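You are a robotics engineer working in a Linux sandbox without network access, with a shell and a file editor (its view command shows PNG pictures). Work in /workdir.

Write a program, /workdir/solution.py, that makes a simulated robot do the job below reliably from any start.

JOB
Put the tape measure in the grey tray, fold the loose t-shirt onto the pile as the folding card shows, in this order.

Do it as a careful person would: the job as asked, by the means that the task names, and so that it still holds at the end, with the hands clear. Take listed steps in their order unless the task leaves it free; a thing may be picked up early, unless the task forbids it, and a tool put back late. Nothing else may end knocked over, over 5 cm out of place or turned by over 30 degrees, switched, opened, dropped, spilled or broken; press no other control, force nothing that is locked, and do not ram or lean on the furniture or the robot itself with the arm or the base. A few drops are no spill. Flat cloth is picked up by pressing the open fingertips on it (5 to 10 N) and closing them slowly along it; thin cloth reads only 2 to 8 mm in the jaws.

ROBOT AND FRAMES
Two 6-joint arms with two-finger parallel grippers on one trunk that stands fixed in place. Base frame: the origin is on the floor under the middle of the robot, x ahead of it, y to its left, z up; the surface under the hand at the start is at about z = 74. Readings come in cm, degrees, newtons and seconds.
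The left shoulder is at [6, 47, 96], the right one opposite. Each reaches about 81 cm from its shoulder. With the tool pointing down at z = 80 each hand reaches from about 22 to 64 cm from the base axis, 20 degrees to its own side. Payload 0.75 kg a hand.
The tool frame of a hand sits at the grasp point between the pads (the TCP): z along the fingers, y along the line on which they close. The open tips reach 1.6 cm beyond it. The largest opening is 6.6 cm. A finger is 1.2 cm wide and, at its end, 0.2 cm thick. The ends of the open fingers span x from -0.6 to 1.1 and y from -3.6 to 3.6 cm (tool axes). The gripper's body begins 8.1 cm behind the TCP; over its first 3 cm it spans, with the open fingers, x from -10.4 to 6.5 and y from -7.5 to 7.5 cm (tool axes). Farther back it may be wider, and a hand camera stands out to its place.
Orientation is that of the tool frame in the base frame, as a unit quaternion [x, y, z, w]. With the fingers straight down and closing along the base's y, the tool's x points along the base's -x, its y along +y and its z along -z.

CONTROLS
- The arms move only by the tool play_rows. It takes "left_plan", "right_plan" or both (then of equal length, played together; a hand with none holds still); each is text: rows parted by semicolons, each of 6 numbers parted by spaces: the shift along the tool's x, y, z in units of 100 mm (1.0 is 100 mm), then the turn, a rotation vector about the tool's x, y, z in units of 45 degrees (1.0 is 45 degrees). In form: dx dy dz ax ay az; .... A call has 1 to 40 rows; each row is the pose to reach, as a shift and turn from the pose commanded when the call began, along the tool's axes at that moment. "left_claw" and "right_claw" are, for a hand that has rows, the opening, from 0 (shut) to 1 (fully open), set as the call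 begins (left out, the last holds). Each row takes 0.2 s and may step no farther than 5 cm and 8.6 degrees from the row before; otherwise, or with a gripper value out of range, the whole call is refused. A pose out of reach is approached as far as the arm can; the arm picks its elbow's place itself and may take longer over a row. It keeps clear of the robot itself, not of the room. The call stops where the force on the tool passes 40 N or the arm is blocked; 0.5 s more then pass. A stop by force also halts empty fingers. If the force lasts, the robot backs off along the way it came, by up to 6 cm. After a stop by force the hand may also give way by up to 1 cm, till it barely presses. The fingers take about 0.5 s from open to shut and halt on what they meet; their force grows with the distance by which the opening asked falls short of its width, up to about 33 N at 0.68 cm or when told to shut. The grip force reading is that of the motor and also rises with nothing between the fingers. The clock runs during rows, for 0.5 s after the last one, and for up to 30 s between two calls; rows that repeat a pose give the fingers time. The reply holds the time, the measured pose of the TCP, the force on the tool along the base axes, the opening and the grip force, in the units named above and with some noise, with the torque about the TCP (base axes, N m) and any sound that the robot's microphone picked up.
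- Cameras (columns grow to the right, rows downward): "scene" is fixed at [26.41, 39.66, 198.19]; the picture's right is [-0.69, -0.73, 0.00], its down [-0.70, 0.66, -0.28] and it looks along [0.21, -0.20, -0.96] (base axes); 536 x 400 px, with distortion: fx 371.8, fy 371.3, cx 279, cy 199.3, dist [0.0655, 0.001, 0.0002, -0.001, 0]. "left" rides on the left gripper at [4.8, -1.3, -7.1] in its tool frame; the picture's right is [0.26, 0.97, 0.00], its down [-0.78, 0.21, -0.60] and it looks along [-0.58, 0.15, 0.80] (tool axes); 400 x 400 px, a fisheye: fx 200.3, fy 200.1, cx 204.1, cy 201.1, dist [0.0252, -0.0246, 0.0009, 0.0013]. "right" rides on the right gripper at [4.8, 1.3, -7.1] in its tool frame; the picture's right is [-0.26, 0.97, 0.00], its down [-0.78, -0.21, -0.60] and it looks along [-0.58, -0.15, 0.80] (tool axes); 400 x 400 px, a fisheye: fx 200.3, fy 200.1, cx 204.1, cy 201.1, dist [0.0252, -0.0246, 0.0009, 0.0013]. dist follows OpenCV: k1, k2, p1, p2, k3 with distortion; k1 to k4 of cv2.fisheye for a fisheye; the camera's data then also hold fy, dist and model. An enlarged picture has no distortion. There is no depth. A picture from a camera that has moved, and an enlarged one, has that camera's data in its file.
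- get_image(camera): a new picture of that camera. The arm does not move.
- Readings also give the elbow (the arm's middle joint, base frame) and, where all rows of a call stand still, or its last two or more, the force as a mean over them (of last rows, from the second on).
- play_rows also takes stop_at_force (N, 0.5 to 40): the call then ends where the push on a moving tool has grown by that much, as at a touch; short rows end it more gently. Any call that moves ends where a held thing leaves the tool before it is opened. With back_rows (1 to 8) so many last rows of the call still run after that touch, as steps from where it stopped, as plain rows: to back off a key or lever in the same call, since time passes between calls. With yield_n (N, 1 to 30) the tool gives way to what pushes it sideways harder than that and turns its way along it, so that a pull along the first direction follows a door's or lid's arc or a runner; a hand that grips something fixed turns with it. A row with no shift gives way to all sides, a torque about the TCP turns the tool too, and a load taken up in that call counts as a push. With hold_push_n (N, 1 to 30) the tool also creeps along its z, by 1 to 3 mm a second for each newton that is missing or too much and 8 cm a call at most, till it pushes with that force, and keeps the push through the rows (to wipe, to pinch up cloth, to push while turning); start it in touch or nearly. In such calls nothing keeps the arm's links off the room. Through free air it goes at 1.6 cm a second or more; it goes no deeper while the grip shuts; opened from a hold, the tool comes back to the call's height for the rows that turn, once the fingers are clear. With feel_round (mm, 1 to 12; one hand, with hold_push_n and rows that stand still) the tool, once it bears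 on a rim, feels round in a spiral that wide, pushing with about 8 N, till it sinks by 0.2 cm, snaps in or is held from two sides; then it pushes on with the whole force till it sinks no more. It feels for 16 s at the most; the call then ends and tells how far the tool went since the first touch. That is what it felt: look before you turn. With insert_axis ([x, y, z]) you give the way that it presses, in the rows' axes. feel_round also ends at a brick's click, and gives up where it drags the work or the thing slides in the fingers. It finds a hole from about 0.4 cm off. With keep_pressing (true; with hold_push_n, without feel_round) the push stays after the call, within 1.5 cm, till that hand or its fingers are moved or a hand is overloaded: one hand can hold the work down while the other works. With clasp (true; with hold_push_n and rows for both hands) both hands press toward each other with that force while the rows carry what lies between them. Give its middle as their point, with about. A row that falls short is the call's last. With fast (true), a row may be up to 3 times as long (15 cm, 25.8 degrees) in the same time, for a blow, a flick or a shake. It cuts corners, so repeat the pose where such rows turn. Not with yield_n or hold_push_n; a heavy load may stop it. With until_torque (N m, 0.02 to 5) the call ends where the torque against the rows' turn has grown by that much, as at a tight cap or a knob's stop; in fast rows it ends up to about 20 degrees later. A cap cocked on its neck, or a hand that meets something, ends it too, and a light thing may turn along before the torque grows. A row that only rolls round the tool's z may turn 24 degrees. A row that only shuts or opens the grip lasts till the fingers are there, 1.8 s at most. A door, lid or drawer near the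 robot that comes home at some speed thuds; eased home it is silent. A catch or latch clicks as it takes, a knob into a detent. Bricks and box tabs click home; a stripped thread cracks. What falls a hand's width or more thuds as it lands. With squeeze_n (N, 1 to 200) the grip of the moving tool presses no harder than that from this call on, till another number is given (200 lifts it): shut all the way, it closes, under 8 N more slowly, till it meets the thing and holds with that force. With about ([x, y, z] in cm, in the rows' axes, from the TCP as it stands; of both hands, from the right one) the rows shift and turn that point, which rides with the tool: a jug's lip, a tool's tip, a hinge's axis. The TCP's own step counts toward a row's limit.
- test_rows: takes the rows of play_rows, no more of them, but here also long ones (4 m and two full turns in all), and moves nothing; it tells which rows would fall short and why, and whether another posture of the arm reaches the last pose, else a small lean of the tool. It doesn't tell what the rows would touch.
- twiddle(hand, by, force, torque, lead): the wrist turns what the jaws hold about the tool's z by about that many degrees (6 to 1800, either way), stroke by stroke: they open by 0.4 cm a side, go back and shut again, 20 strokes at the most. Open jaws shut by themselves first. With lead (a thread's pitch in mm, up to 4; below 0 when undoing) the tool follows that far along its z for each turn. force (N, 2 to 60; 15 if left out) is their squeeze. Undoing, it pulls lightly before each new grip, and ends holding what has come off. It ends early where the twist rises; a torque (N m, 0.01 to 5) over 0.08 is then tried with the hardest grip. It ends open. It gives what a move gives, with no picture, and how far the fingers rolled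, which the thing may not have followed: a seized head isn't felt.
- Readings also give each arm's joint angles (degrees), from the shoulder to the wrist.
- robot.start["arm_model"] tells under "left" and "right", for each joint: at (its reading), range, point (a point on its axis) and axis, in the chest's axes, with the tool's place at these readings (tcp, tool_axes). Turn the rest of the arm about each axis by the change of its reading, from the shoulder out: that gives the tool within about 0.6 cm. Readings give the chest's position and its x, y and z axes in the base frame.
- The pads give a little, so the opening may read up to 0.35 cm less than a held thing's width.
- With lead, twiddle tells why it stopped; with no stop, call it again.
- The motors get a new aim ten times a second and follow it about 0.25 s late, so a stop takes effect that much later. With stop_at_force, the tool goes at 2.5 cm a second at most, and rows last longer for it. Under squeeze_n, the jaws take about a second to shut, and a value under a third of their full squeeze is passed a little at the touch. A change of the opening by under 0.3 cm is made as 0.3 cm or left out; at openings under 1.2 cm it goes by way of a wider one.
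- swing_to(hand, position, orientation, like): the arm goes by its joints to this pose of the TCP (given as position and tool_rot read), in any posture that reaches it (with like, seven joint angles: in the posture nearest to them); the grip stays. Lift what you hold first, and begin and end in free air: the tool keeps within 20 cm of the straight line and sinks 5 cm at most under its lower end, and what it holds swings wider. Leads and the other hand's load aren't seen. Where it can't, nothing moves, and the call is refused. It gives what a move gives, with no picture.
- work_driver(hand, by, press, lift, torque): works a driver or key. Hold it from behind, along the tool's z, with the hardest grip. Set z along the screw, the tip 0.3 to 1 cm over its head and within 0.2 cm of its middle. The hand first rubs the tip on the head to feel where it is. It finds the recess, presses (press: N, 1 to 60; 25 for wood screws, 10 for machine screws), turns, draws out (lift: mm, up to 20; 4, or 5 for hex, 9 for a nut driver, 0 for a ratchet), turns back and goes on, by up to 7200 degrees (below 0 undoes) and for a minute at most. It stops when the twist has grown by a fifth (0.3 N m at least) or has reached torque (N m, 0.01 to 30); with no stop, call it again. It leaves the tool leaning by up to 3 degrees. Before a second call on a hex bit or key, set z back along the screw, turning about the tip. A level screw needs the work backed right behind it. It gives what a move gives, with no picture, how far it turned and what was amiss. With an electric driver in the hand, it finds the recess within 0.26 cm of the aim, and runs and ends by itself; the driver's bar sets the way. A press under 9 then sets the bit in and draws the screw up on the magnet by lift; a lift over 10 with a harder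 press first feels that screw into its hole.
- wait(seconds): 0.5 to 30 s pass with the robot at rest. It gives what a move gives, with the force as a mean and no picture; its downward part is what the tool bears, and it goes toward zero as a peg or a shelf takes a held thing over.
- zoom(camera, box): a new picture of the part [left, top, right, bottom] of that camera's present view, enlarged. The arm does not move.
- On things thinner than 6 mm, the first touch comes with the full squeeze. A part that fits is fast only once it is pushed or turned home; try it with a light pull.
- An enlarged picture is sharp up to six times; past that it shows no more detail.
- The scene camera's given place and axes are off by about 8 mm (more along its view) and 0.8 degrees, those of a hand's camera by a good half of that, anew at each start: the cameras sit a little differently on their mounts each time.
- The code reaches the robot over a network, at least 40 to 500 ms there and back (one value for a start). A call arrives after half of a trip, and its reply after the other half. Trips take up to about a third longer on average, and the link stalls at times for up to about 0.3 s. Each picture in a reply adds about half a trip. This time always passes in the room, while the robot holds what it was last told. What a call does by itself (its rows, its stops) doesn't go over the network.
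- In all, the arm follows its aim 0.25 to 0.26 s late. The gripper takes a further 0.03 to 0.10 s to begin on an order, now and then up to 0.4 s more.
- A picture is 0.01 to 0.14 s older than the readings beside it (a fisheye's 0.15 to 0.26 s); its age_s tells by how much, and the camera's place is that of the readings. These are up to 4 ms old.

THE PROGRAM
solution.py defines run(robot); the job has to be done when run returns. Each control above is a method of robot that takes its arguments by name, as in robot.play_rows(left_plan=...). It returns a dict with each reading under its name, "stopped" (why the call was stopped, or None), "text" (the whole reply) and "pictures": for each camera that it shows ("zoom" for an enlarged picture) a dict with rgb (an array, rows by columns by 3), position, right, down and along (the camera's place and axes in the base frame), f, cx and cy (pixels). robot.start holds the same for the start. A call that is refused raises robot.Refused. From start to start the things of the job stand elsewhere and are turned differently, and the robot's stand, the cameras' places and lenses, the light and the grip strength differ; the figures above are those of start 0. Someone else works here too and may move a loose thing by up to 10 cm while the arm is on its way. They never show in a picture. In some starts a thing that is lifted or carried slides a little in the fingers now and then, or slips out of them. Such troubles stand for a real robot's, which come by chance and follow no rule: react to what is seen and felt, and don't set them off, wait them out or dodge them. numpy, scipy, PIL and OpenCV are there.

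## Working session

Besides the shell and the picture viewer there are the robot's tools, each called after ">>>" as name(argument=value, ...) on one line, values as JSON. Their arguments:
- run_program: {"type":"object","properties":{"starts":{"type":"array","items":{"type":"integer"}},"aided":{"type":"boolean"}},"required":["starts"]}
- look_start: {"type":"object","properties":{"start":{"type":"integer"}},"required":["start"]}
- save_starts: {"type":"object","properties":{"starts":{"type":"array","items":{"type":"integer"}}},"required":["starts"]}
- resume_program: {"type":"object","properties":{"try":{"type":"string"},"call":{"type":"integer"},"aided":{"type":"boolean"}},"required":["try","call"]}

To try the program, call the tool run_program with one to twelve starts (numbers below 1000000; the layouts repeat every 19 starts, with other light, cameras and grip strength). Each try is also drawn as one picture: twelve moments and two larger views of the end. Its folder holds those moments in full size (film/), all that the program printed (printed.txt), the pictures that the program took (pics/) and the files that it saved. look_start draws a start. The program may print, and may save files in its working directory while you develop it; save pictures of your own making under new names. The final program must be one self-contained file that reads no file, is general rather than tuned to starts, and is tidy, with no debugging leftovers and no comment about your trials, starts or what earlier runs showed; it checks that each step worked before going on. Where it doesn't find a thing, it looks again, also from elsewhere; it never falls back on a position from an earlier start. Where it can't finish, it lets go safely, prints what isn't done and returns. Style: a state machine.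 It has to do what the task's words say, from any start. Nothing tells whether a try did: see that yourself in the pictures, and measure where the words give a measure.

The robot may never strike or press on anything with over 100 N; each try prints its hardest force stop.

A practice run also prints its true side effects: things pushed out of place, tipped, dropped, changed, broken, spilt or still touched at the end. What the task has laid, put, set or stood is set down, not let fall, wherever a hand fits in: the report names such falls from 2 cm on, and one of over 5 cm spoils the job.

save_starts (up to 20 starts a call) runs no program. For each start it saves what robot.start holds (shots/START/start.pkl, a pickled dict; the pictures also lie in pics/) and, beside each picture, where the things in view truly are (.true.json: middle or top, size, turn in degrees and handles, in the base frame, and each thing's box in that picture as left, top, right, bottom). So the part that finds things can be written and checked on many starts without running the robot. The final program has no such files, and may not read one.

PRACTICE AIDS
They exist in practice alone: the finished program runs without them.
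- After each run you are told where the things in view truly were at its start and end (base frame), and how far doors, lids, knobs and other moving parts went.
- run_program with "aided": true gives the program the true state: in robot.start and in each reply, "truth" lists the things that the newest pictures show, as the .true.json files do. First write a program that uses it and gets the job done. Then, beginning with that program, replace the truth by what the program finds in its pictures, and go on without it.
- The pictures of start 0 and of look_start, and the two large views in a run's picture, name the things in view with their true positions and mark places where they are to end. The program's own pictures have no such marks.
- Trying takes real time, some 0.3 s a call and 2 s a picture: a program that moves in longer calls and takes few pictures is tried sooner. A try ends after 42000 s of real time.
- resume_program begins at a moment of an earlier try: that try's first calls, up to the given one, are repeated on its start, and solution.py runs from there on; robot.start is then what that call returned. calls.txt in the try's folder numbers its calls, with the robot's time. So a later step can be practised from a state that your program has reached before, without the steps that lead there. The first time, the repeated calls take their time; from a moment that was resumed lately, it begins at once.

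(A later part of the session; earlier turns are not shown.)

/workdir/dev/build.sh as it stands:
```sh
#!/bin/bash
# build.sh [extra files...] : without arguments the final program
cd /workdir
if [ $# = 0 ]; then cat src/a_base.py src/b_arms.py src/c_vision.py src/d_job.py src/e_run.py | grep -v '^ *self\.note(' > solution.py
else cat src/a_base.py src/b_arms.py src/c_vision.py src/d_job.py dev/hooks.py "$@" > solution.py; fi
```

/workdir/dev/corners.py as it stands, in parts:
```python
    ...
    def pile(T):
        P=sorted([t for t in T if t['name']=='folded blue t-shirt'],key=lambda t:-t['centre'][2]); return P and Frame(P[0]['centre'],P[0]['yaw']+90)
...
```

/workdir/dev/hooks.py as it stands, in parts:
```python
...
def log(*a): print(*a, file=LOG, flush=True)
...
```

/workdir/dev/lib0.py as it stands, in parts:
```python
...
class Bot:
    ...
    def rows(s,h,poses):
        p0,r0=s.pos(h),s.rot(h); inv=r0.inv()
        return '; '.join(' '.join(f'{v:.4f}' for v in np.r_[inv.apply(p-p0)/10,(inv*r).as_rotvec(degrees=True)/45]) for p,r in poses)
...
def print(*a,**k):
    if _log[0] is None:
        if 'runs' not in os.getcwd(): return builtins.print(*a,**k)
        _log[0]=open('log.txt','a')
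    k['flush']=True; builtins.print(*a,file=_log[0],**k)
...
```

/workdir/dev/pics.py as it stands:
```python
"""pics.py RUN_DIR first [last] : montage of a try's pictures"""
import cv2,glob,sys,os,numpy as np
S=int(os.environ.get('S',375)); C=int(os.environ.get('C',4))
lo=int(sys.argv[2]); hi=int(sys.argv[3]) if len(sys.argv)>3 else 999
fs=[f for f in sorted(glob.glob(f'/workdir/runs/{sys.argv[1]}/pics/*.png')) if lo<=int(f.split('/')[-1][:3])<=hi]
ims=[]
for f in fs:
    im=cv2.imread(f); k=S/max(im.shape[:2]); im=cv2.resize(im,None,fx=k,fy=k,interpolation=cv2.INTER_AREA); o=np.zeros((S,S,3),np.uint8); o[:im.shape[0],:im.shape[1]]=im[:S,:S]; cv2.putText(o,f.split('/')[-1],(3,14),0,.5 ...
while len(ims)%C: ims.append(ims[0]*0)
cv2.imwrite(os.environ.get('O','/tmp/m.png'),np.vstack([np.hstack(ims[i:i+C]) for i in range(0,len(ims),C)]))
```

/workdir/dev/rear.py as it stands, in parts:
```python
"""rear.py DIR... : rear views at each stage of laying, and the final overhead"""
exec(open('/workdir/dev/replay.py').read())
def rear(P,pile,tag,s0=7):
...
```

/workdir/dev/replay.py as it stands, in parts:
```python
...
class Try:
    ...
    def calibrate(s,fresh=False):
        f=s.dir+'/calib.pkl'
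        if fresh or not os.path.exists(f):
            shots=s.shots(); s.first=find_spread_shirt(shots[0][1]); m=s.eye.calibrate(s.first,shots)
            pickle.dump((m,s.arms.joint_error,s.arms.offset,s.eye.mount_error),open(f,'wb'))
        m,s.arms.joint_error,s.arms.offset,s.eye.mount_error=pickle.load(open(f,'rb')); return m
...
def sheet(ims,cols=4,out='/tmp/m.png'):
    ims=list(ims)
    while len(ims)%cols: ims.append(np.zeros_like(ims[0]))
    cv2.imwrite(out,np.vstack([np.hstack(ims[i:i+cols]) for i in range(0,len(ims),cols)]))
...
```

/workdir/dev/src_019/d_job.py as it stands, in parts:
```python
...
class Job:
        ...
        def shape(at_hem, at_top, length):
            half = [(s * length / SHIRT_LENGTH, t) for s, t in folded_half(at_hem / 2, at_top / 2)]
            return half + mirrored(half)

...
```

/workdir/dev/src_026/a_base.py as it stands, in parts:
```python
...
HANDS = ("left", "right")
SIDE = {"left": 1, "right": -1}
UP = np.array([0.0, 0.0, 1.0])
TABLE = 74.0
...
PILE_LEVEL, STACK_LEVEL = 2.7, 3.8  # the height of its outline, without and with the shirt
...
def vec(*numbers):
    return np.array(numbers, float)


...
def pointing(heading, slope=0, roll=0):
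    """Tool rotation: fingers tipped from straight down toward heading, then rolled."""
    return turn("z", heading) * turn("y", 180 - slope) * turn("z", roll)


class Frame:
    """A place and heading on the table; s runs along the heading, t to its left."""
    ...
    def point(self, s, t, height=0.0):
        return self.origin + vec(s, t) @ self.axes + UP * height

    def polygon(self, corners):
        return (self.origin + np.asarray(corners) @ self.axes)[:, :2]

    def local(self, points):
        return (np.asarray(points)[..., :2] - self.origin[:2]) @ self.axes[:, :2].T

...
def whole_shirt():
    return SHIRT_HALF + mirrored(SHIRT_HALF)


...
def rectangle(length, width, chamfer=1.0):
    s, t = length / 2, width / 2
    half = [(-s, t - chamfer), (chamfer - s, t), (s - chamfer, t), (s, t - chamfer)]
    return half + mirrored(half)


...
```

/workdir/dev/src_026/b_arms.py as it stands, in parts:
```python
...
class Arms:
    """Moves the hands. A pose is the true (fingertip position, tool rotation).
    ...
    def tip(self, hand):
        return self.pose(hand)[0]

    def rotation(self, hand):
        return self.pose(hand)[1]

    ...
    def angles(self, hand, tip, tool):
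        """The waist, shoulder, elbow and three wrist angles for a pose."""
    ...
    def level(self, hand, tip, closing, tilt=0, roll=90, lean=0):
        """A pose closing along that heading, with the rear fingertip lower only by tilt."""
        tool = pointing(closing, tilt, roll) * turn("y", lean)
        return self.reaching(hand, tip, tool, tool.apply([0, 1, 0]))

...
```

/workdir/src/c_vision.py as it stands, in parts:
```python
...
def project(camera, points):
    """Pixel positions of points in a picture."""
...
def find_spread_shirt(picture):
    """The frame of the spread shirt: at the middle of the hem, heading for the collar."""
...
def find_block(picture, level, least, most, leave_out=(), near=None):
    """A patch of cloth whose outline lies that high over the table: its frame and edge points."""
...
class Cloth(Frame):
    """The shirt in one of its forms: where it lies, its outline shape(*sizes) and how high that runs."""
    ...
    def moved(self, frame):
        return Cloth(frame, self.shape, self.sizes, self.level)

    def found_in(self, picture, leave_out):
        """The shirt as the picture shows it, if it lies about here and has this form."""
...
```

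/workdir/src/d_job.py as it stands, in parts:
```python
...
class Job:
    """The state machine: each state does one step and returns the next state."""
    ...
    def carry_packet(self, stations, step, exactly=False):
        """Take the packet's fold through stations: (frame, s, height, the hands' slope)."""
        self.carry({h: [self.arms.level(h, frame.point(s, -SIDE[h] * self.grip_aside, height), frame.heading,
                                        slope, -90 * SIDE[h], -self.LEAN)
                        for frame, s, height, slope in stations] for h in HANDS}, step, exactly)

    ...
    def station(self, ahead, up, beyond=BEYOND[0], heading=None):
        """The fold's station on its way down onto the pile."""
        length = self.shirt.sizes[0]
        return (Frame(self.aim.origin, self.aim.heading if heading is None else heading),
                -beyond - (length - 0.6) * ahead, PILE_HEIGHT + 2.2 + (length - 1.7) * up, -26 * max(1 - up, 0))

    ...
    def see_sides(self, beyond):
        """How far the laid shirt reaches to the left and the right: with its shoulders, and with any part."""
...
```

>>> resume_program(try="026_start94", call=105, aided=true)

```text
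start 94: the program ran to its end; ended at 201 s after 21 calls; force stops 0; side effects: works pile was pushed out of place; works tee is still touched; picture: runs/032_start94/film.png
truly, at the start (base frame, cm): tape measure middle [31.7, -23.5, 74.9], turned -62.0 degrees; works tray top [48.3, -25.2, 74.4], turned -83.0 degrees; blue t-shirt middle [49.1, 9.1, 74.2], its own corners (two of the hem, then the upper outer ends) [[24.3, 23.2, 74.2], [27.8, -9.9, 74.2], [63.2, -14.8, 74.3], [57.9, 35.4, 74.3]], the middle of its top edge [69.3, 11.2, 74.2], 100% lying open; grey tray middle [48.3, -25.2, 75.0], turned -83.0 degrees
truly, at the end (base frame, cm): tape measure middle [48.5, -25.0, 75.3], turned -49.0 degrees; works tray top [48.3, -25.2, 74.4], turned -83.0 degrees; blue t-shirt middle [42.3, 17.1, 80.1], its own corners (two of the hem, then the upper outer ends) [[48.0, 26.6, 75.3], [46.6, 9.5, 78.3], [45.8, 18.0, 78.4], [48.6, 11.5, 78.3]], the middle of its top edge [52.4, 10.4, 77.1], 26% lying open; folded blue t-shirt middle [42.0, 17.9, 77.1], turned -108.0 degrees; folded blue t-shirt middle [41.8, 18.4, 75.0], turned -111.0 degrees; grey tray middle [48.3, -25.2, 75.0], turned -83.0 degrees
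Not done: the tape measure is not in the tray; the t-shirt does not lie neatly folded on the pile
```

```bash
cd /workdir; grep -v '^==\|seen\|closed\|pinched\|shoulders' runs/032_start94/log.txt | cut -c1-220
```

```text
  hands over [12.2  4.7 27.7] [12.1 -5.3 27.5]
  hands down [ 6.8  5.  21.8] [ 6.7 -5.3 22.9]
  hands laid [-4.2  4.9  9.9] [-4.  -5.3  9.5]
  sides [7.9 9.5] [10.9  9.5]
  neck [13.4 -2.9] hem [ 8.   9.4 -1.5] [ 9.2 -5.7  0.1]
  hands over [12.1  4.6 27.4] [12.1 -5.3 27.5]
  hands down [ 6.7  4.5 22.1] [ 6.3 -5.5 24.2]
  hands laid [-4.2  4.9  9.9] [-4.1 -5.4  9.6]
  sides [7.6 nan] [ 8.8 11. ]
  neck [13.3 -4.3] hem [ 4.1  9.7 -2.9] [ 8.1 -7.   0.1]
end {'tape': 'the tape measure is not in the tray', 'shirt': 'the t-shirt does not lie neatly folded on the pile'} 200.5 450
```

```bash
cd /workdir; S=500 C=2 python3 dev/pics.py 032_start94 134; ls runs/032_start94/pics | grep png | tail -5
```

```text
132_zoom.png
146_left.png
147_right.png
153_left.png
154_right.png
```

View /tmp/m.png

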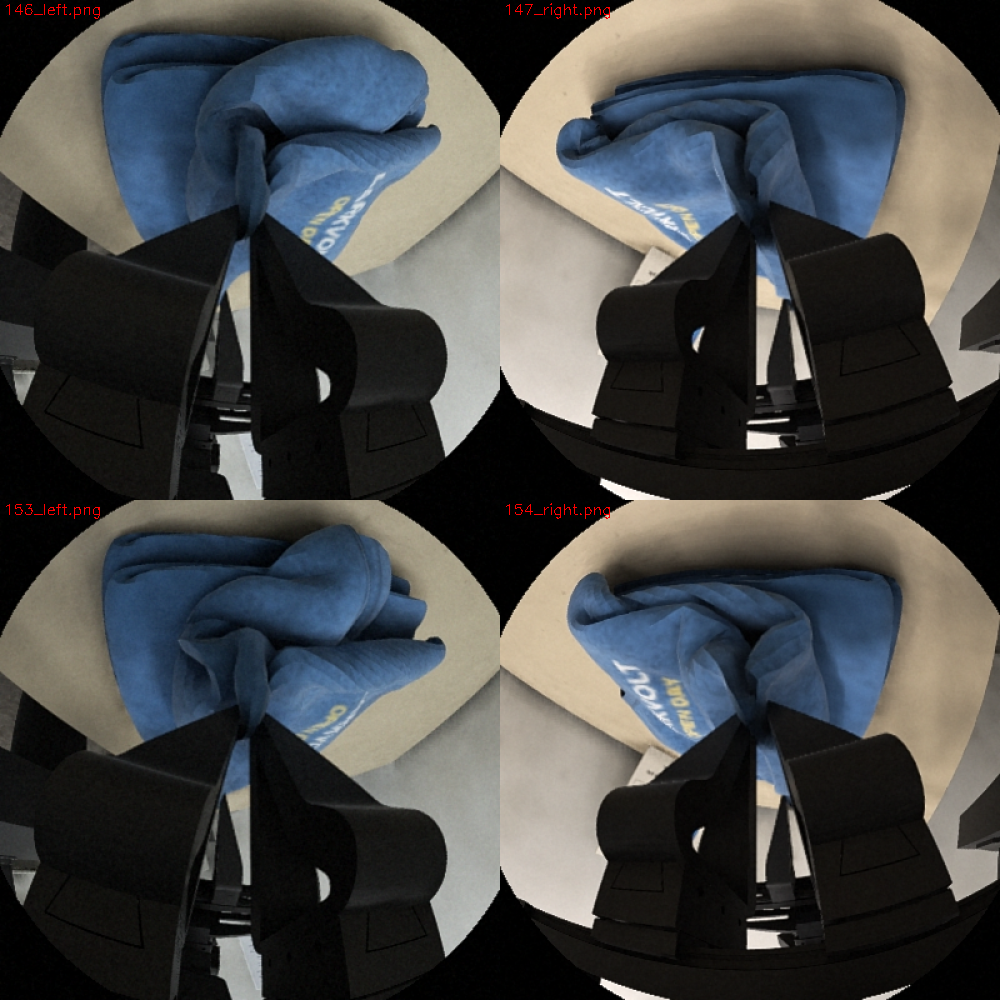

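View /workdir/runs/032_start94/film.png

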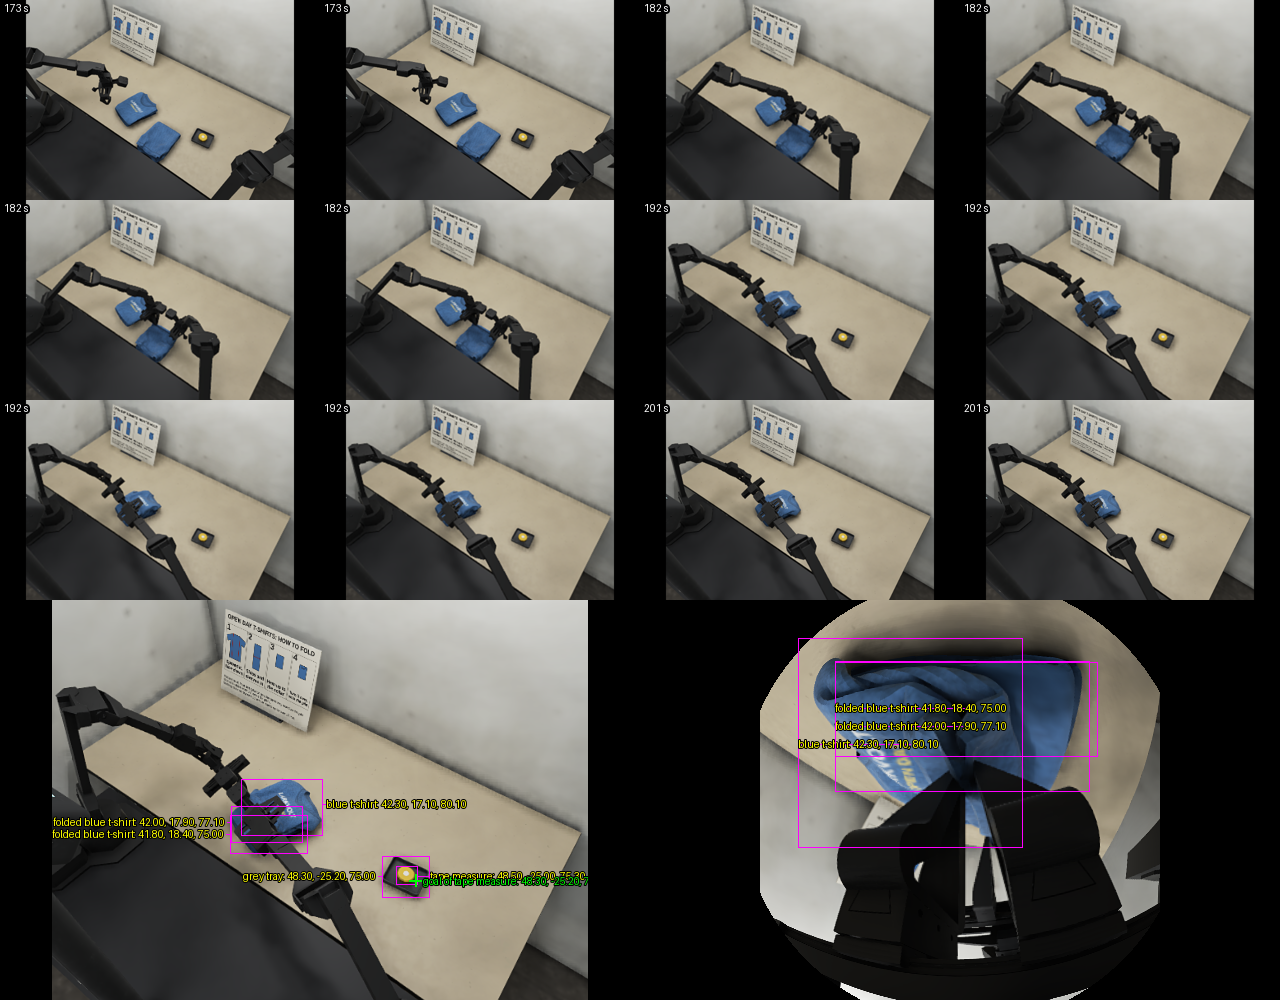

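```bash
cd /workdir; cat > dev/folds.py <<'E'
"""folds.py RUN starts... : the shirt's forms in the zooms of unaided tries, seen from above"""
exec(open('/workdir/dev/replay.py').read())
run=sys.argv[1]; rows=[]
for n in sys.argv[2:]:
    T=Try(run,n); T.calibrate(); Z=[f for f in T.files if 'zoom' in f]
    W=vec(*Job.STRIP_WIDTHS); ims=[]; out=[n]
    pic=T.pic(Z[1]); sh=find_spread_shirt(pic); pile=find_block(pic,PILE_LEVEL,300,700,[sh.polygon(whole_shirt())]); leave=[pile[0].polygon(rectangle(25,25))]
    g=Cloth(Frame(vec(58,-14),92),one_side_in,W/2,.6); k=2
    for stage in range(4):
        c=None
        while c is None and k<len(Z):
            pic=T.pic(Z[k]); c=g.found_in(pic,leave); k+=1
        if c is None: break
        out.append(str(np.round(c.sizes,1)))
        if stage!=1:
            s,t=np.meshgrid(np.arange(48,-3,-1/7) if stage<3 else np.arange(25,-26,-1/7)[:357],np.arange(26,-13,-1/7) if stage==0 else np.arange(12,-12,-1/7),indexing='ij')
            ims.append(cv2.remap(pic['rgb'],project(pic,c.origin+np.dstack([s,t])@c.axes+UP*c.level).astype(np.float32),None,cv2.INTER_CUBIC)[:357,:,::-1].copy())
        g=[Cloth(c,strip,(*W,42),1.1),c.moved(Job.STRIP_PLACE),Cloth(Frame(c.point(31.2,0),c.heading),packet,(20.5,18),1.6),None][stage]
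    print(*out)
    im=np.hstack(ims); o=np.zeros((357,612,3),np.uint8); o[:,:im.shape[1]]=im; cv2.putText(o,n,(3,18),0,.7,(0,0,255),2); rows.append(cv2.convertScaleAbs(o,alpha=1.25))
sheet(rows,3)
E
python3 dev/folds.py 026 91 94 92 93 95 96 97 98 101 2>&1 | tail -12; for n in 79 80 81 82 83 84 85 86 87 88 89 90; do echo $n $(grep ' seen' runs/025_start$n/log.txt | sed -E 's/.*\] [-0-9.]+ (\[[^]]*\]) \|.*/\1/'); done
```

```text
91 [6.7 9.1] [13.6 17.4 42.2] [13.4 17.3 41.6] [20.3 17.3]
94 [6.  9.6] [13.7 16.7 42.1] [13.8 16.4 41.4] [20.4 17.6]
92 [6.5 9. ] [13.6 17.7 42.1] [13.4 18.  41.5] [20.6 17.2]
93 [5.7 9.2] [13.8 16.9 41.4] [13.7 16.8 41.3] [20.1 17.6]
95
Traceback (most recent call last):
  File "/workdir/dev/folds.py", line 20, in <module>
    im=np.hstack(ims); o=np.zeros((357,612,3),np.uint8); o[:,:im.shape[1]]=im; cv2.putText(o,n,(3,18),0,.7,(0,0,255),2); rows.append(cv2.convertScaleAbs(o,alpha=1.25))
ValueError: need at least one array to concatenate
79 [6. 9.3] [13.2 17.2 41.6] [13.1 17. 41.2] [20.1 17.5] [19.8 17.4] [19.7 17.4]
80 [7.2 9.8] [14.7 16.6 41.8] [14.3 16.3 41.1] [20.8 17.4] [20.9 17.1] [20.8 17.1]
81 [6.2 9. ] [13.7 16.2 41.8] [13.9 16.2 41.1] [19.9 17.5] [19.9 17.3] [20.2 17.3]
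82 [5.9 9. ] [12.9 18. 42. ] [12.7 18. 41.4] [21. 18.3] [21. 18.5] [21. 18.5]
83 [6.3 9.5] [13. 17.6 41. ] [12.5 17.3 41.7] [20.6 16.9] [20.6 16.8] [20.6 16.8]
84 [6.2 9. ] [12. 17.7 41.1] [11.8 17.7 41.6] [20.4 17.1] [20.6 16.8] [20.5 16.8]
85 [5.9 8.4] [13.8 16. 42.3] [13.6 16. 41.5] [20.9 17.3] [20.5 17.5] [20.5 17.5]
86 [7.2 9.5] [12.7 17.6 41.9] [13. 17.4 41.6] [20.5 17.3] [20.5 17.6] [20.5 17.6]
87 [7.3 9.4] [14. 17.3 41.4] [13.6 16.9 41.7] [20.7 17.3] [20.5 17.4] [20.5 17.4]
88 [6. 8.9] [13.7 18.1 41.6] [13.6 18. 41.3] [13.5 18. 41.3] [20.6 18.1] [20.9 18.1] [20.9 18.1]
89 [6.2 9.4] [12.5 17.1 41.5] [13.2 17.1 41.5] [20.9 16.8] [20.7 18.1] [20.7 18.2]
90 [6.9 9.7] [14. 17.3 41.5] [13.9 17.1 41.2] [20.5 17.9] [20.3 17.8] [20.4 17.8]
```

View /tmp/m.png

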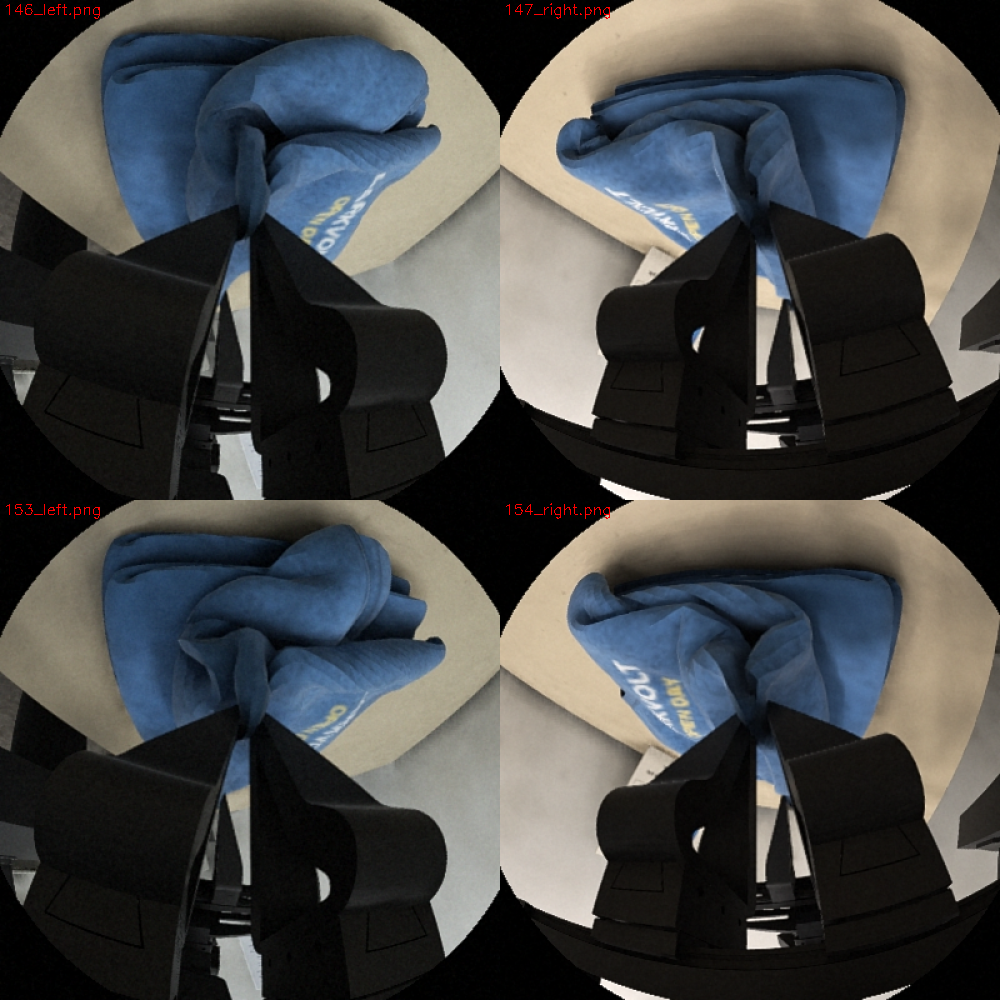

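```bash
cd /workdir; sed -i 's/^    print(\*out)/    print(*out)\n    if not ims: continue/' dev/folds.py; python3 dev/folds.py 026 91 94 92 93 96 97 98 101 102 2>&1 | tail -12
```

```text
91 [6.7 9.1] [13.6 17.4 42.2] [13.4 17.3 41.6] [20.3 17.3]
94 [6.  9.6] [13.7 16.7 42.1] [13.8 16.4 41.4] [20.4 17.6]
92 [6.5 9. ] [13.6 17.7 42.1] [13.4 18.  41.5] [20.6 17.2]
93 [5.7 9.2] [13.8 16.9 41.4] [13.7 16.8 41.3] [20.1 17.6]
96 [6.5 8.8] [13.7 17.9 41.9] [13.7 17.6 40.9] [20.8 17.6]
97 [7.2 8.8] [13.6 17.1 41.6] [13.8 17.  41.2] [19.9 17.8]
98 [6.7 8.6] [12.5 18.1 41.6] [12.2 17.8 41.5] [19.9 16.7]
101 [6.2 8.4] [13.6 16.5 42. ] [13.8 16.6 41.9] [20.6 18.2]
102 [6.3 9.3] [13.7 16.4 41.5] [13.  15.6 41.6] [20.7 16.1]
```

View /tmp/m.png

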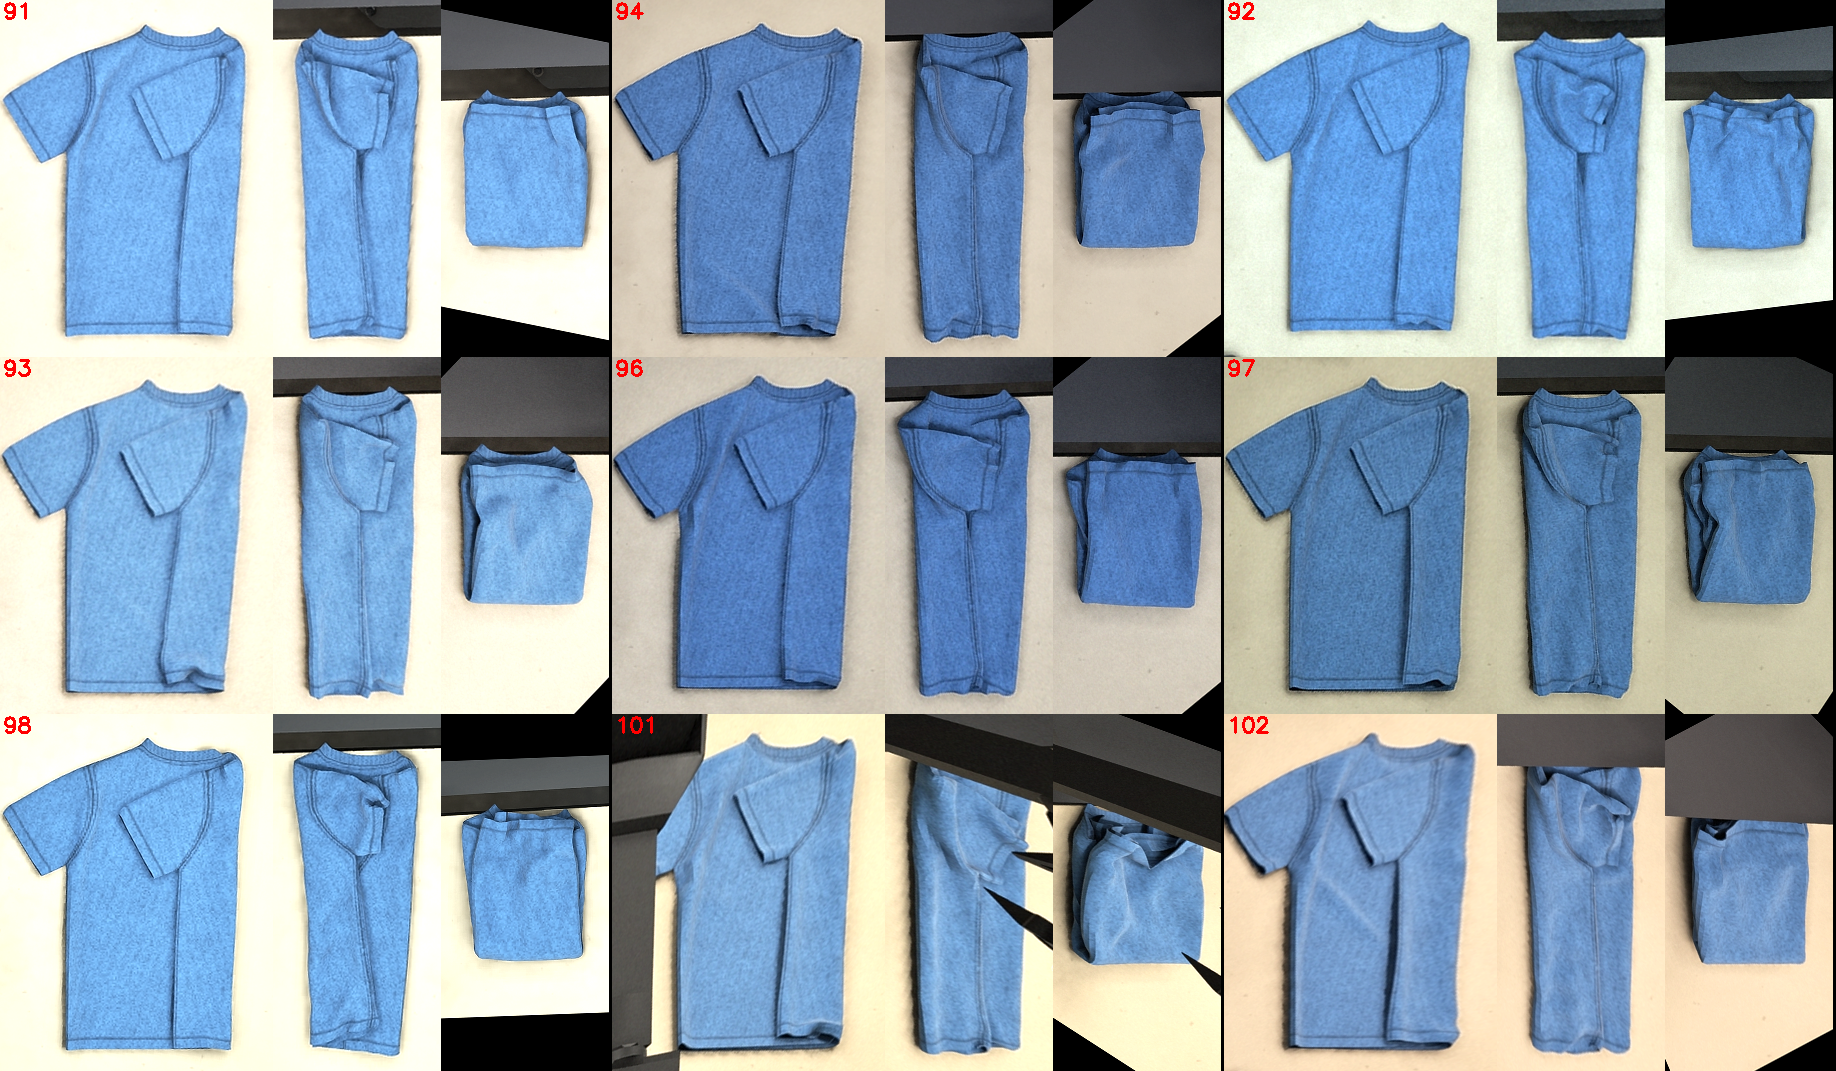

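```bash
cd /workdir; cat > dev/v_33.py <<'E'
class J(DevJob):
    RESUME = '/workdir/dev/r94.pkl'
    def hands(self, tag):
        a = self.arms; log('  hands', tag, *[np.r_[self.pile.local(a.tip(h)), a.tip(h)[2] - TABLE] for h in HANDS])
    def report(self):
        log('  sides', *self.see_sides(3.0))
        T = self.arms.truth or []; S = [t for t in T if t['name'] == 'blue t-shirt']
        if S: log('  neck', self.pile.local(S[0]['neck']), 'hem', *[np.r_[self.pile.local(c), c[2] - 78.2] for c in S[0]['own_corners'][:2]])
    def lay_packet(self):
        D = [(1.03, 1.13), (1.03, 0.86), (0.6, 0.82), (0.32, 0.6), (0.14, 0.3), (0.07, 0.17)]
        st = [self.station(*shares) for shares in D]
        self.carry_packet(self.approach + st[:1], 4.0, exactly=True); self.hands('over')
        self.carry_packet(st[1:2], 2.5, exactly=True); self.hands('down')
        self.carry_packet(st[2:], 3.5, exactly=True); self.hands('laid')
        self.report()
        return None
def make(robot): return J(robot)
E
dev/build.sh dev/v_33.py
```

```text
(no output)
```

>>> resume_program(try="026_start94", call=105, aided=true)

```text
start 94: the program ran to its end; ended at 193 s after 15 calls; force stops 0; side effects: works pile was pushed out of place; works tee is still touched; picture: runs/033_start94/film.png
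truly, at the start (base frame, cm): tape measure middle [31.7, -23.5, 74.9], turned -62.0 degrees; works tray top [48.3, -25.2, 74.4], turned -83.0 degrees; blue t-shirt middle [49.1, 9.1, 74.2], its own corners (two of the hem, then the upper outer ends) [[24.3, 23.2, 74.2], [27.8, -9.9, 74.2], [63.2, -14.8, 74.3], [57.9, 35.4, 74.3]], the middle of its top edge [69.3, 11.2, 74.2], 100% lying open; grey tray middle [48.3, -25.2, 75.0], turned -83.0 degrees
truly, at the end (base frame, cm): tape measure middle [48.5, -25.0, 75.3], turned -49.0 degrees; works tray top [48.3, -25.2, 74.4], turned -83.0 degrees; blue t-shirt middle [43.7, 18.1, 79.7], its own corners (two of the hem, then the upper outer ends) [[48.6, 26.2, 74.6], [50.7, 8.6, 78.5], [49.9, 20.8, 78.6], [50.3, 12.4, 79.7]], the middle of its top edge [53.8, 14.6, 76.7], 25% lying open; folded blue t-shirt middle [42.0, 17.9, 77.1], turned -108.0 degrees; folded blue t-shirt middle [41.8, 18.4, 75.0], turned -111.0 degrees; grey tray middle [48.3, -25.2, 75.0], turned -83.0 degrees
Not done: the tape measure is not in the tray; the t-shirt does not lie neatly folded on the pile
```

```bash
cd /workdir; grep -v '^==\|seen\|closed\|pinched\|shoulders' runs/033_start94/log.txt | cut -c1-220
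```

```text
  hands over [14.8  4.8 27.8] [14.8 -5.2 27.8]
  hands down [14.7  4.8 22. ] [14.7 -5.3 22.3]
  hands laid [-4.1  5.  10. ] [-4.1 -5.5  9.3]
  sides [6.7 8.6] [11.   8.7]
  neck [13.4  0.1] hem [ 4.8  9.5 -3.6] [12.3 -6.6  0.3]
end {'tape': 'the tape measure is not in the tray', 'shirt': 'the t-shirt does not lie neatly folded on the pile'} 192.3 364
```

```bash
cd /workdir; for D in runs/023_start* runs/024_start* runs/025_start*; do echo "${D:5} $(sed -n '/== lift_packet/,/== lay/p' $D/log.txt | grep pinched | tail -1 | sed -E 's/F\[[^]]*\]//g; s/ +/ /g') $(sed -n '/== fold_hem/,/== shift/p' $D/log.txt | grep scooped | tail -1 | sed -E 's/F\[[^]]*\]//g; s/ +/ /g')"; done; sed -n '125,140p' runs/026_start94/calls.txt | cut -c1-200
```

```text
023_start55  #116 pinched -10.4 4.8 | l [42.5 -2.8 75.4] w0.67 | r [ 42.7 -11.6 75.3] w0.86  #77 scooped | l [61.5 2.4 75.9] w0.45 | r [61.2 -4.3 75.5] w0.35
023_start56  #108 pinched -10.3 4.4 | l [42.3 -2.5 75.4] w0.69 | r [ 42.2 -10.1 75.3] w0.5  #76 scooped | l [61.9 3.1 75.7] w0.48 | r [61.7 -3.5 75.6] w0.4
023_start57  #123 pinched -10.6 4.1 | l [43. -3.7 75.5] w0.63 | r [ 42.5 -10.9 75.1] w0.57  #85 scooped | l [61.7 2.6 75.8] w0.51 | r [61. -3.8 75.3] w0.51
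023_start58  #116 pinched -10.3 4.4 | l [42.6 -2.2 75.2] w0.79 | r [ 42.4 -10.2 75.4] w0.84  #77 scooped | l [61.4 2.3 75.8] w0.5 | r [61.2 -4. 75.6] w0.46
023_start59  #112 pinched -10.7 5.0 | l [43.3 -1.4 75. ] w0.62 | r [ 43.3 -10.4 75.2] w0.62  #76 scooped | l [61.8 2.5 75.7] w0.39 | r [61.7 -4.2 75.5] w0.47
023_start60  #124 pinched -10.8 4.7 | l [42.9 -3.5 74.8] w0.78 | r [ 43. -11.7 75.1] w0.67  #86 scooped | l [62. 2.7 75.4] w0.33 | r [61.9 -4.6 75.2] w0.52
023_start61  #115 pinched -10.2 5.0 | l [42.9 -2.8 75.6] w0.74 | r [ 42.6 -12.1 75. ] w0.74  #76 scooped | l [61.6 3.5 76. ] w0.37 | r [61.4 -4. 75.1] w0.34
023_start62  #108 pinched -10.4 5.2 | l [42.6 -2.9 75.3] w0.7 | r [ 42.6 -12.7 75.3] w0.67  #76 scooped | l [61.8 3.5 75.7] w0.51 | r [61.9 -4. 75.6] w0.51
023_start63  #136 pinched -10.6 5.0 | l [43. -2.7 75.3] w0.76 | r [ 42.8 -11.4 75.3] w0.66  #98 scooped | l [61.9 2.2 75.8] w0.44 | r [61.7 -4.4 75.6] w0.44
023_start64  #115 pinched -10.5 4.9 | l [42.5 -3.2 75.2] w0.64 | r [ 42.6 -11.6 75.5] w0.6  #76 scooped | l [62.3 1.6 75.7] w0.44 | r [61.5 -3.6 75.8] w0.53
023_start65  #108 pinched -10.3 4.8 | l [43.6 -3.4 75.8] w0.72 | r [ 43.1 -11.6 75.5] w0.76  #76 scooped | l [61.8 2.1 76.2] w0.57 | r [62.5 -3. 75.7] w0.34
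023_start66  #123 pinched -10.4 5.1 | l [42.8 -2.8 75. ] w0.57 | r [ 42.6 -11.6 75.4] w0.62  #85 scooped | l [62.2 1.9 75.4] w0.32 | r [62. -3.8 75.8] w0.51
024_start67  #107 pinched -10.4 4.5 | l [42.9 -3. 75.1] w0.57 | r [ 43.1 -11.5 75.5] w0.7  #76 scooped | l [61.9 2.6 75.7] w0.47 | r [61.6 -4.5 75.8] w0.49
024_start68  #107 pinched -10.4 4.7 | l [42.4 -2.5 75.4] w0.59 | r [ 42.6 -11.1 75.5] w0.84  #76 scooped | l [61.2 2.6 75.6] w0.4 | r [60.9 -4.2 75.8] w0.47
024_start69  #107 pinched -10.7 4.9 | l [42.3 -0.8 75.2] w0.59 | r [41.8 -9.8 75.5] w0.71  #76 scooped | l [60.9 2.7 75.7] w0.5 | r [60.8 -3.6 75.9] w0.5
024_start70  #107 pinched -10.3 5.0 | l [43.1 -2.9 75.5] w0.65 | r [ 42.9 -12.3 75.2] w0.86  #76 scooped | l [61.5 2.5 76. ] w0.36 | r [61.7 -4.5 75.4] w0.5
024_start71  #107 pinched -9.9 4.9 | l [42.2 -2.8 75.1] w0.65 | r [ 42.3 -11.4 75.4] w0.68  #76 scooped | l [61.9 2.3 75.6] w0.5 | r [61.7 -4.5 75.9] w0.5
024_start72  #121 pinched -10.8 4.5 | l [41.9 -3.3 75.4] w0.82 | r [ 42.5 -11.1 75. ] w0.6  #83 scooped | l [60.7 1.6 75.9] w0.42 | r [60.4 -4.7 75.2] w0.39
024_start73  #107 pinched -10.3 4.5 | l [43.4 -3.3 75.5] w0.66 | r [ 42.9 -11.2 75.1] w0.66  #76 scooped | l [61.2 2.9 75.8] w0.34 | r [61.4 -4.2 75.4] w0.42
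024_start74  #107 pinched -10.6 5.1 | l [43.2 -2.1 75.4] w0.87 | r [ 43. -11.3 75.4] w0.69  #76 scooped | l [62.2 2.5 75.9] w0.33 | r [62.1 -4.6 75.6] w0.45
024_start75  #117 pinched -10.4 4.1 | l [42.9 -2. 75.6] w0.69 | r [42.8 -9.6 75.5] w0.61  #86 scooped | l [61.3 3.2 76.1] w0.53 | r [61.6 -4. 75.8] w0.48
024_start76  #107 pinched -10.5 4.4 | l [42.9 -2.7 75.8] w0.85 | r [ 42.5 -11.1 75.6] w0.71  #76 scooped | l [61.8 3.2 76.1] w0.48 | r [61.2 -4.3 75.9] w0.34
024_start77  #108 pinched -10.2 4.9 | l [42.6 -1.4 75.2] w0.49 | r [ 42.3 -10.8 75.1] w0.77  #76 scooped | l [61.3 2.8 75.7] w0.45 | r [61.6 -4.2 75.5] w0.35
024_start78  #109 pinched -9.9 5.2 | l [41.9 -1.2 75.3] w0.59 | r [ 42.1 -10.5 75.1] w0.69  #77 scooped | l [61.6 2.9 75.8] w0.49 | r [61.6 -3.9 75.7] w0.36
025_start79  #121 pinched -10.0 4.8 | l [42.3 -2.9 75. ] w0.58 | r [ 42.3 -11.8 75.3] w0.61  #87 scooped | l [62. 2.5 75.6] w0.41 | r [61.7 -4.3 75.6] w0.47
025_start80  #110 pinched -10.5 4.8 | l [43.1 -1.9 75.4] w0.84 | r [ 42.9 -10.6 75. ] w0.65  #76 scooped | l [61.9 4. 75.8] w0.35 | r [61.7 -3.9 75.4] w0.35
025_start81  #110 pinched -10.2 5.0 | l [42. -2.7 75. ] w0.72 | r [ 41.8 -11.5 75.3] w0.66  #76 scooped | l [61.6 2.7 75.4] w0.68 | r [61.6 -4.2 75.5] w0.4
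025_start82  #118 pinched -10.7 5.4 | l [43.4 -2.1 75.1] w0.71 | r [ 43.5 -11.7 75.1] w0.68  #84 scooped | l [61.6 1.7 75.6] w0.61 | r [61.3 -4.5 75.5] w0.41
025_start83  #110 pinched -10.4 4.3 | l [42.7 -2.8 75.4] w0.65 | r [ 42.9 -10.5 75.2] w0.73  #76 scooped | l [61.6 2.8 76.1] w0.39 | r [61.9 -4.1 75.6] w0.55
025_start84  #128 pinched -10.2 4.3 | l [42.7 -3.6 75.7] w0.59 | r [ 42.7 -11.2 75.1] w0.58  #94 scooped | l [61.8 2.1 76.3] w0.41 | r [61.9 -4.1 75.3] w0.44
025_start85  #110 pinched -10.3 4.7 | l [42.9 -2.8 74.8] w0.63 | r [ 43.1 -11.6 75.4] w0.66  #76 scooped | l [61.1 2.7 75.5] w0.42 | r [61.3 -4. 75.5] w0.45
025_start86  #110 pinched -10.2 4.8 | l [43.3 -3.1 75.5] w0.58 | r [ 42.9 -11.5 75.5] w0.76  #76 scooped | l [61.8 1.9 76.4] w0.43 | r [62.1 -4.8 75.8] w0.41
025_start87  #111 pinched -10.3 4.7 | l [42.9 -3.6 75.6] w0.69 | r [ 42.3 -12. 75.2] w0.73  #77 scooped | l [62. 2.8 76. ] w0.45 | r [61.9 -4.5 75.4] w0.39
025_start88  #120 pinched -10.5 5.1 | l [42.8 -0.9 75.5] w0.61 | r [ 42.4 -10.1 75. ] w0.63  #86 scooped | l [61.2 2.6 76. ] w0.48 | r [61.6 -3.6 75.5] w0.4
025_start89  #113 pinched -10.3 5.1 | l [42.3 -1.1 75.1] w0.72 | r [ 42.8 -10.3 75.5] w0.64  #76 scooped | l [61.5 2.1 75.5] w0.4 | r [61.1 -4.6 75.7] w0.36
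025_start90  #110 pinched -10.3 5.1 | l [42.5 -1.9 75.1] w0.64 | r [ 42.5 -10.9 75.4] w0.68  #76 scooped | l [61.6 3.1 75.5] w0.37 | r [61.5 -4.2 75.6] w0.4
125 195.7 s get_image
126 199.4 s play_rows
127 200.4 s play_rows
128 204.2 s play_rows
129 205.2 s play_rows
130 205.3 s get_image
131 205.4 s get_image
132 206.9 s play_rows
133 207.7 s play_rows
134 207.8 s get_image
135 207.9 s get_image
136 209.8 s play_rows
137 210.6 s play_rows
138 210.7 s get_image
139 210.9 s get_image
140 213.6 s play_rows
```

```bash
cd /workdir; cat > dev/v_34.py <<'E'
class J(DevJob):
    RESUME = '/workdir/dev/r94.pkl'
    PACKET_INSET = 2.0
    def align_packet(self):
        log('  sides', *self.see_sides(3.0))
        T = self.arms.truth or []; S = [t for t in T if t['name'] == 'blue t-shirt']
        if S: log('  neck', self.pile.local(S[0]['neck']), 'hem', *[np.r_[self.pile.local(c), c[2] - 78.2] for c in S[0]['own_corners'][:2]])
    def note(self, tag, *args):
        super().note(tag, *args)
        if tag in ('pinched', 'over', 'laid'): log('   fingers', *[np.round(self.arms.rotation(h).apply(UP), 2) * 10 for h in HANDS])
def make(robot): return J(robot)
E
dev/build.sh dev/v_34.py
```

```text
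(no output)
```

>>> resume_program(try="026_start94", call=105, aided=true)

```text
start 94: the program ran to its end; ended at 191 s after 13 calls; force stops 0; side effects: works pile was pushed out of place; works tee is still touched; picture: runs/034_start94/film.png
truly, at the start (base frame, cm): tape measure middle [31.7, -23.5, 74.9], turned -62.0 degrees; works tray top [48.3, -25.2, 74.4], turned -83.0 degrees; blue t-shirt middle [49.1, 9.1, 74.2], its own corners (two of the hem, then the upper outer ends) [[24.3, 23.2, 74.2], [27.8, -9.9, 74.2], [63.2, -14.8, 74.3], [57.9, 35.4, 74.3]], the middle of its top edge [69.3, 11.2, 74.2], 100% lying open; grey tray middle [48.3, -25.2, 75.0], turned -83.0 degrees
truly, at the end (base frame, cm): tape measure middle [48.5, -25.0, 75.3], turned -49.0 degrees; works tray top [48.3, -25.2, 74.4], turned -83.0 degrees; blue t-shirt middle [43.8, 16.3, 80.1], its own corners (two of the hem, then the upper outer ends) [[54.2, 19.2, 78.2], [48.1, 8.9, 78.3], [50.1, 19.0, 80.2], [48.7, 8.9, 80.3]], the middle of its top edge [52.7, 11.6, 76.5], 23% lying open; folded blue t-shirt middle [42.0, 17.9, 77.1], turned -108.0 degrees; folded blue t-shirt middle [41.8, 18.4, 75.0], turned -111.0 degrees; grey tray middle [48.3, -25.2, 75.0], turned -83.0 degrees
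Not done: the tape measure is not in the tray; the t-shirt does not lie neatly folded on the pile
```

```bash
cd /workdir; grep -v '^==\|seen\|closed\|shoulders' runs/034_start94/log.txt | cut -c1-220
```

```text
  #111 pinched -10.0 6.6 | l [42.5  0.3 75.2] F[ 3 -1  9] w0.38 | r [ 42.  -12.2  75.7] F[-7 -4  9] w0.66
   fingers [-1.7 -4.8 -8.6] [-1.9  4.8 -8.6]
  #114 over | l [ 56.3  20.  101.7] F[-9 -1  0] w0.32 | r [ 52.3   7.8 101.6] F[-10  -8  -2] w0.62
   fingers [-2.9 -8.7 -4. ] [ 2.5  7.7 -5.9]
  #116 laid | l [39.  26.  83.5] F[ 7 -2 -5] w0.29 | r [35.1 13.3 83.2] F[2 6 2] w0.6
   fingers [ 1.7 -5.5 -8.2] [ 4.6  3.4 -8.2]
  sides [8.2 9.9] [ 8.6 10. ]
  neck [13.2 -3.1] hem [12.3  4.6  0. ] [ 9.7 -7.1  0.1]
end {'tape': 'the tape measure is not in the tray', 'shirt': 'the t-shirt does not lie neatly folded on the pile'} 190.4 309
```

```bash
cd /workdir; cat > dev/leans.py <<'E'
exec(open('/workdir/dev/replay.py').read())
class R: start=pickle.load(open('/workdir/shots/94/start.pkl','rb'))
a=Arms(R)
def lean(h,frame,s,height,slope,aside=5):
    tip,tool=a.level(h,frame.point(s,-SIDE[h]*aside,height),frame.heading,slope,-90*SIDE[h],-28)
    base=pointing(frame.heading,slope,-90*SIDE[h]); r=(base.inv()*tool).as_rotvec(degrees=True)
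    q=a.angles(h,tip,tool)
    return '%3.0f%s(%4.0f %3.0f %4.0f)'%(-r[1],'*' if abs(r[0])+abs(r[2])>1 else ' ',*q[3:])
fold=Frame((43,-7),180); L=20.5
for slopes in ((12,0),):
  for s,hh in ((0,1),(2.5,4),(5,8),(9,16),(10,28.2)):
    print('lift',s,hh,*[f'| {sl}: '+' '.join(lean(h,fold,s,hh,sl) for h in HANDS) for sl in (12,0,-15)])
pile=Frame((41.5,17.5),-17); aim=Frame(pile.point(1.5-L/2,0),163)
for ahead,up in Job.DESCENT+[(0,0)]:
    s=-3-(L-.6)*ahead; hh=6.4+(L-1.7)*up
    print(ahead,up,*[f'| {sl}: '+' '.join(lean(h,aim,s,hh,sl) for h in HANDS) for sl in (0,-15,-26,-35,-45,-55)])
E
python3 dev/leans.py 2>&1 | grep -v Warn
```

```text
lift 0 1 | 12:  28 ( -33  59   59)  28 (  40  51  -82) | 0:  28 ( -29  43   62)  28 (  42  36  -89) | -15:  28 ( -18  23   58)  28 (  56  16 -108)
lift 2.5 4 | 12:  28 ( -34  57   59)  28 (  40  50  -80) | 0:  28 ( -28  42   60)  28 (  41  35  -86) | -15:  28 ( -15  23   53)  28 (  50  16 -100)
lift 5 8 | 12:  28 ( -33  56   56)  28 (  39  52  -77) | 0:  28 ( -26  43   56)  28 (  38  37  -80) | -15:  28 ( -11  26   47)  28 (  39  18  -85)
lift 9 16 | 12:  28 ( -30  61   49)  28 (  35  57  -68) | 0:  28 ( -21  49   47)  28 (  30  44  -68) | -15:  28 (  -4  34   37)  28 (  20  27  -62)
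lift 10 28.2 | 12:  28 ( -26  78   38)  28 (  30  75  -54) | 0:  28 ( -17  67   38)  28 (  23  63  -54) | -15:  28 (  -2  54   34)  28 (  11  49  -50)
1 1.13 | 0:  66 ( -66  97   92)  60 (  40  44  -48) | -15:  28 ( -28  80   92)  54 (  21  41  -45) | -26:  28 ( -30  63  102)  48 (   3  42  -37) | -35:  28 ( -35  50  111)  44 ( -12  41  -31) | -45:  28 ( -45  38  126)  39 ( -29  43  -23) | -55:  28 ( -65  28  150)  35 ( -46  44  -14)
0.97 0.98 | 0:  46 ( -46  95   89)  56 (  36  45  -46) | -15:  28 ( -28  74   95)  49 (  15  44  -39) | -26:  28 ( -32  58  105)  44 (  -2  43  -33) | -35:  28 ( -38  46  115)  40 ( -17  43  -26) | -45:  28 ( -50  34  132)  36 ( -33  44  -18) | -55:  28 ( -75  26  161)  32 ( -49  46  -10)
0.65 0.83 | 0:  28 ( -28  82   91)  44 (  21  51  -30) | -15:  28 ( -31  62  102)  39 (   1  50  -24) | -26:  28 ( -36  48  112)  35 ( -15  51  -18) | -35:  28 ( -45  38  125)  32 ( -28  52  -13) | -45:  28 ( -64  28  148)  29 ( -41  54   -7) | -55:  28 ( -96  24 -176)  28 ( -55  54    0)
0.35 0.58 | 0:  28 ( -30  68   98)  34 (  11  57  -20) | -15:  28 ( -36  51  110)  31 (  -8  55  -13) | -26:  28 ( -45  38  124)  28 ( -22  57   -8) | -35:  28 ( -60  29  143)  28 ( -34  54   -2) | -45:  28 ( -90  24  176)  28 ( -48  54    6) | -55:  28 (-123  28 -147)  28 ( -62  55   13)
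0.14 0.28 | 0:  28 ( -34  57  106)  28 (   7  57  -14) | -15:  28 ( -44  40  122)  28 ( -12  51   -6) | -26:  28 ( -62  30  143)  28 ( -28  50    2) | -35:  28 ( -88  25  173)  28 ( -40  50    9) | -45:  28 (-121  28 -150)  28 ( -54  52   16) | -55:  28 (-143  39 -125)  28 ( -66  55   22)
0.07 0.17 | 0:  28 ( -36  53  109)  28 (   6  53  -13) | -15:  28 ( -49  37  128)  28 ( -14  49   -3) | -26:  28 ( -71  27  153)  28 ( -30  48    6) | -35:  28 (-100  25 -174)  28 ( -42  49   13) | -45:  28 (-130  32 -140)  28 ( -55  52   19) | -55:  28 (-147  45 -119)  28 ( -67  56   24)
0 0 | 0:  28 ( -39  48  114)  28 (   6  48  -12) | -15:  28 ( -57  32  138)  28 ( -16  45    0) | -26:  28 ( -86  26  170)  28 ( -32  45   10) | -35:  28 (-116  28 -156)  28 ( -45  47   17) | -45:  28 (-140  38 -129)  28 ( -57  51   23) | -55:  28 (-152  53 -112)  28 ( -68  56   27)
```

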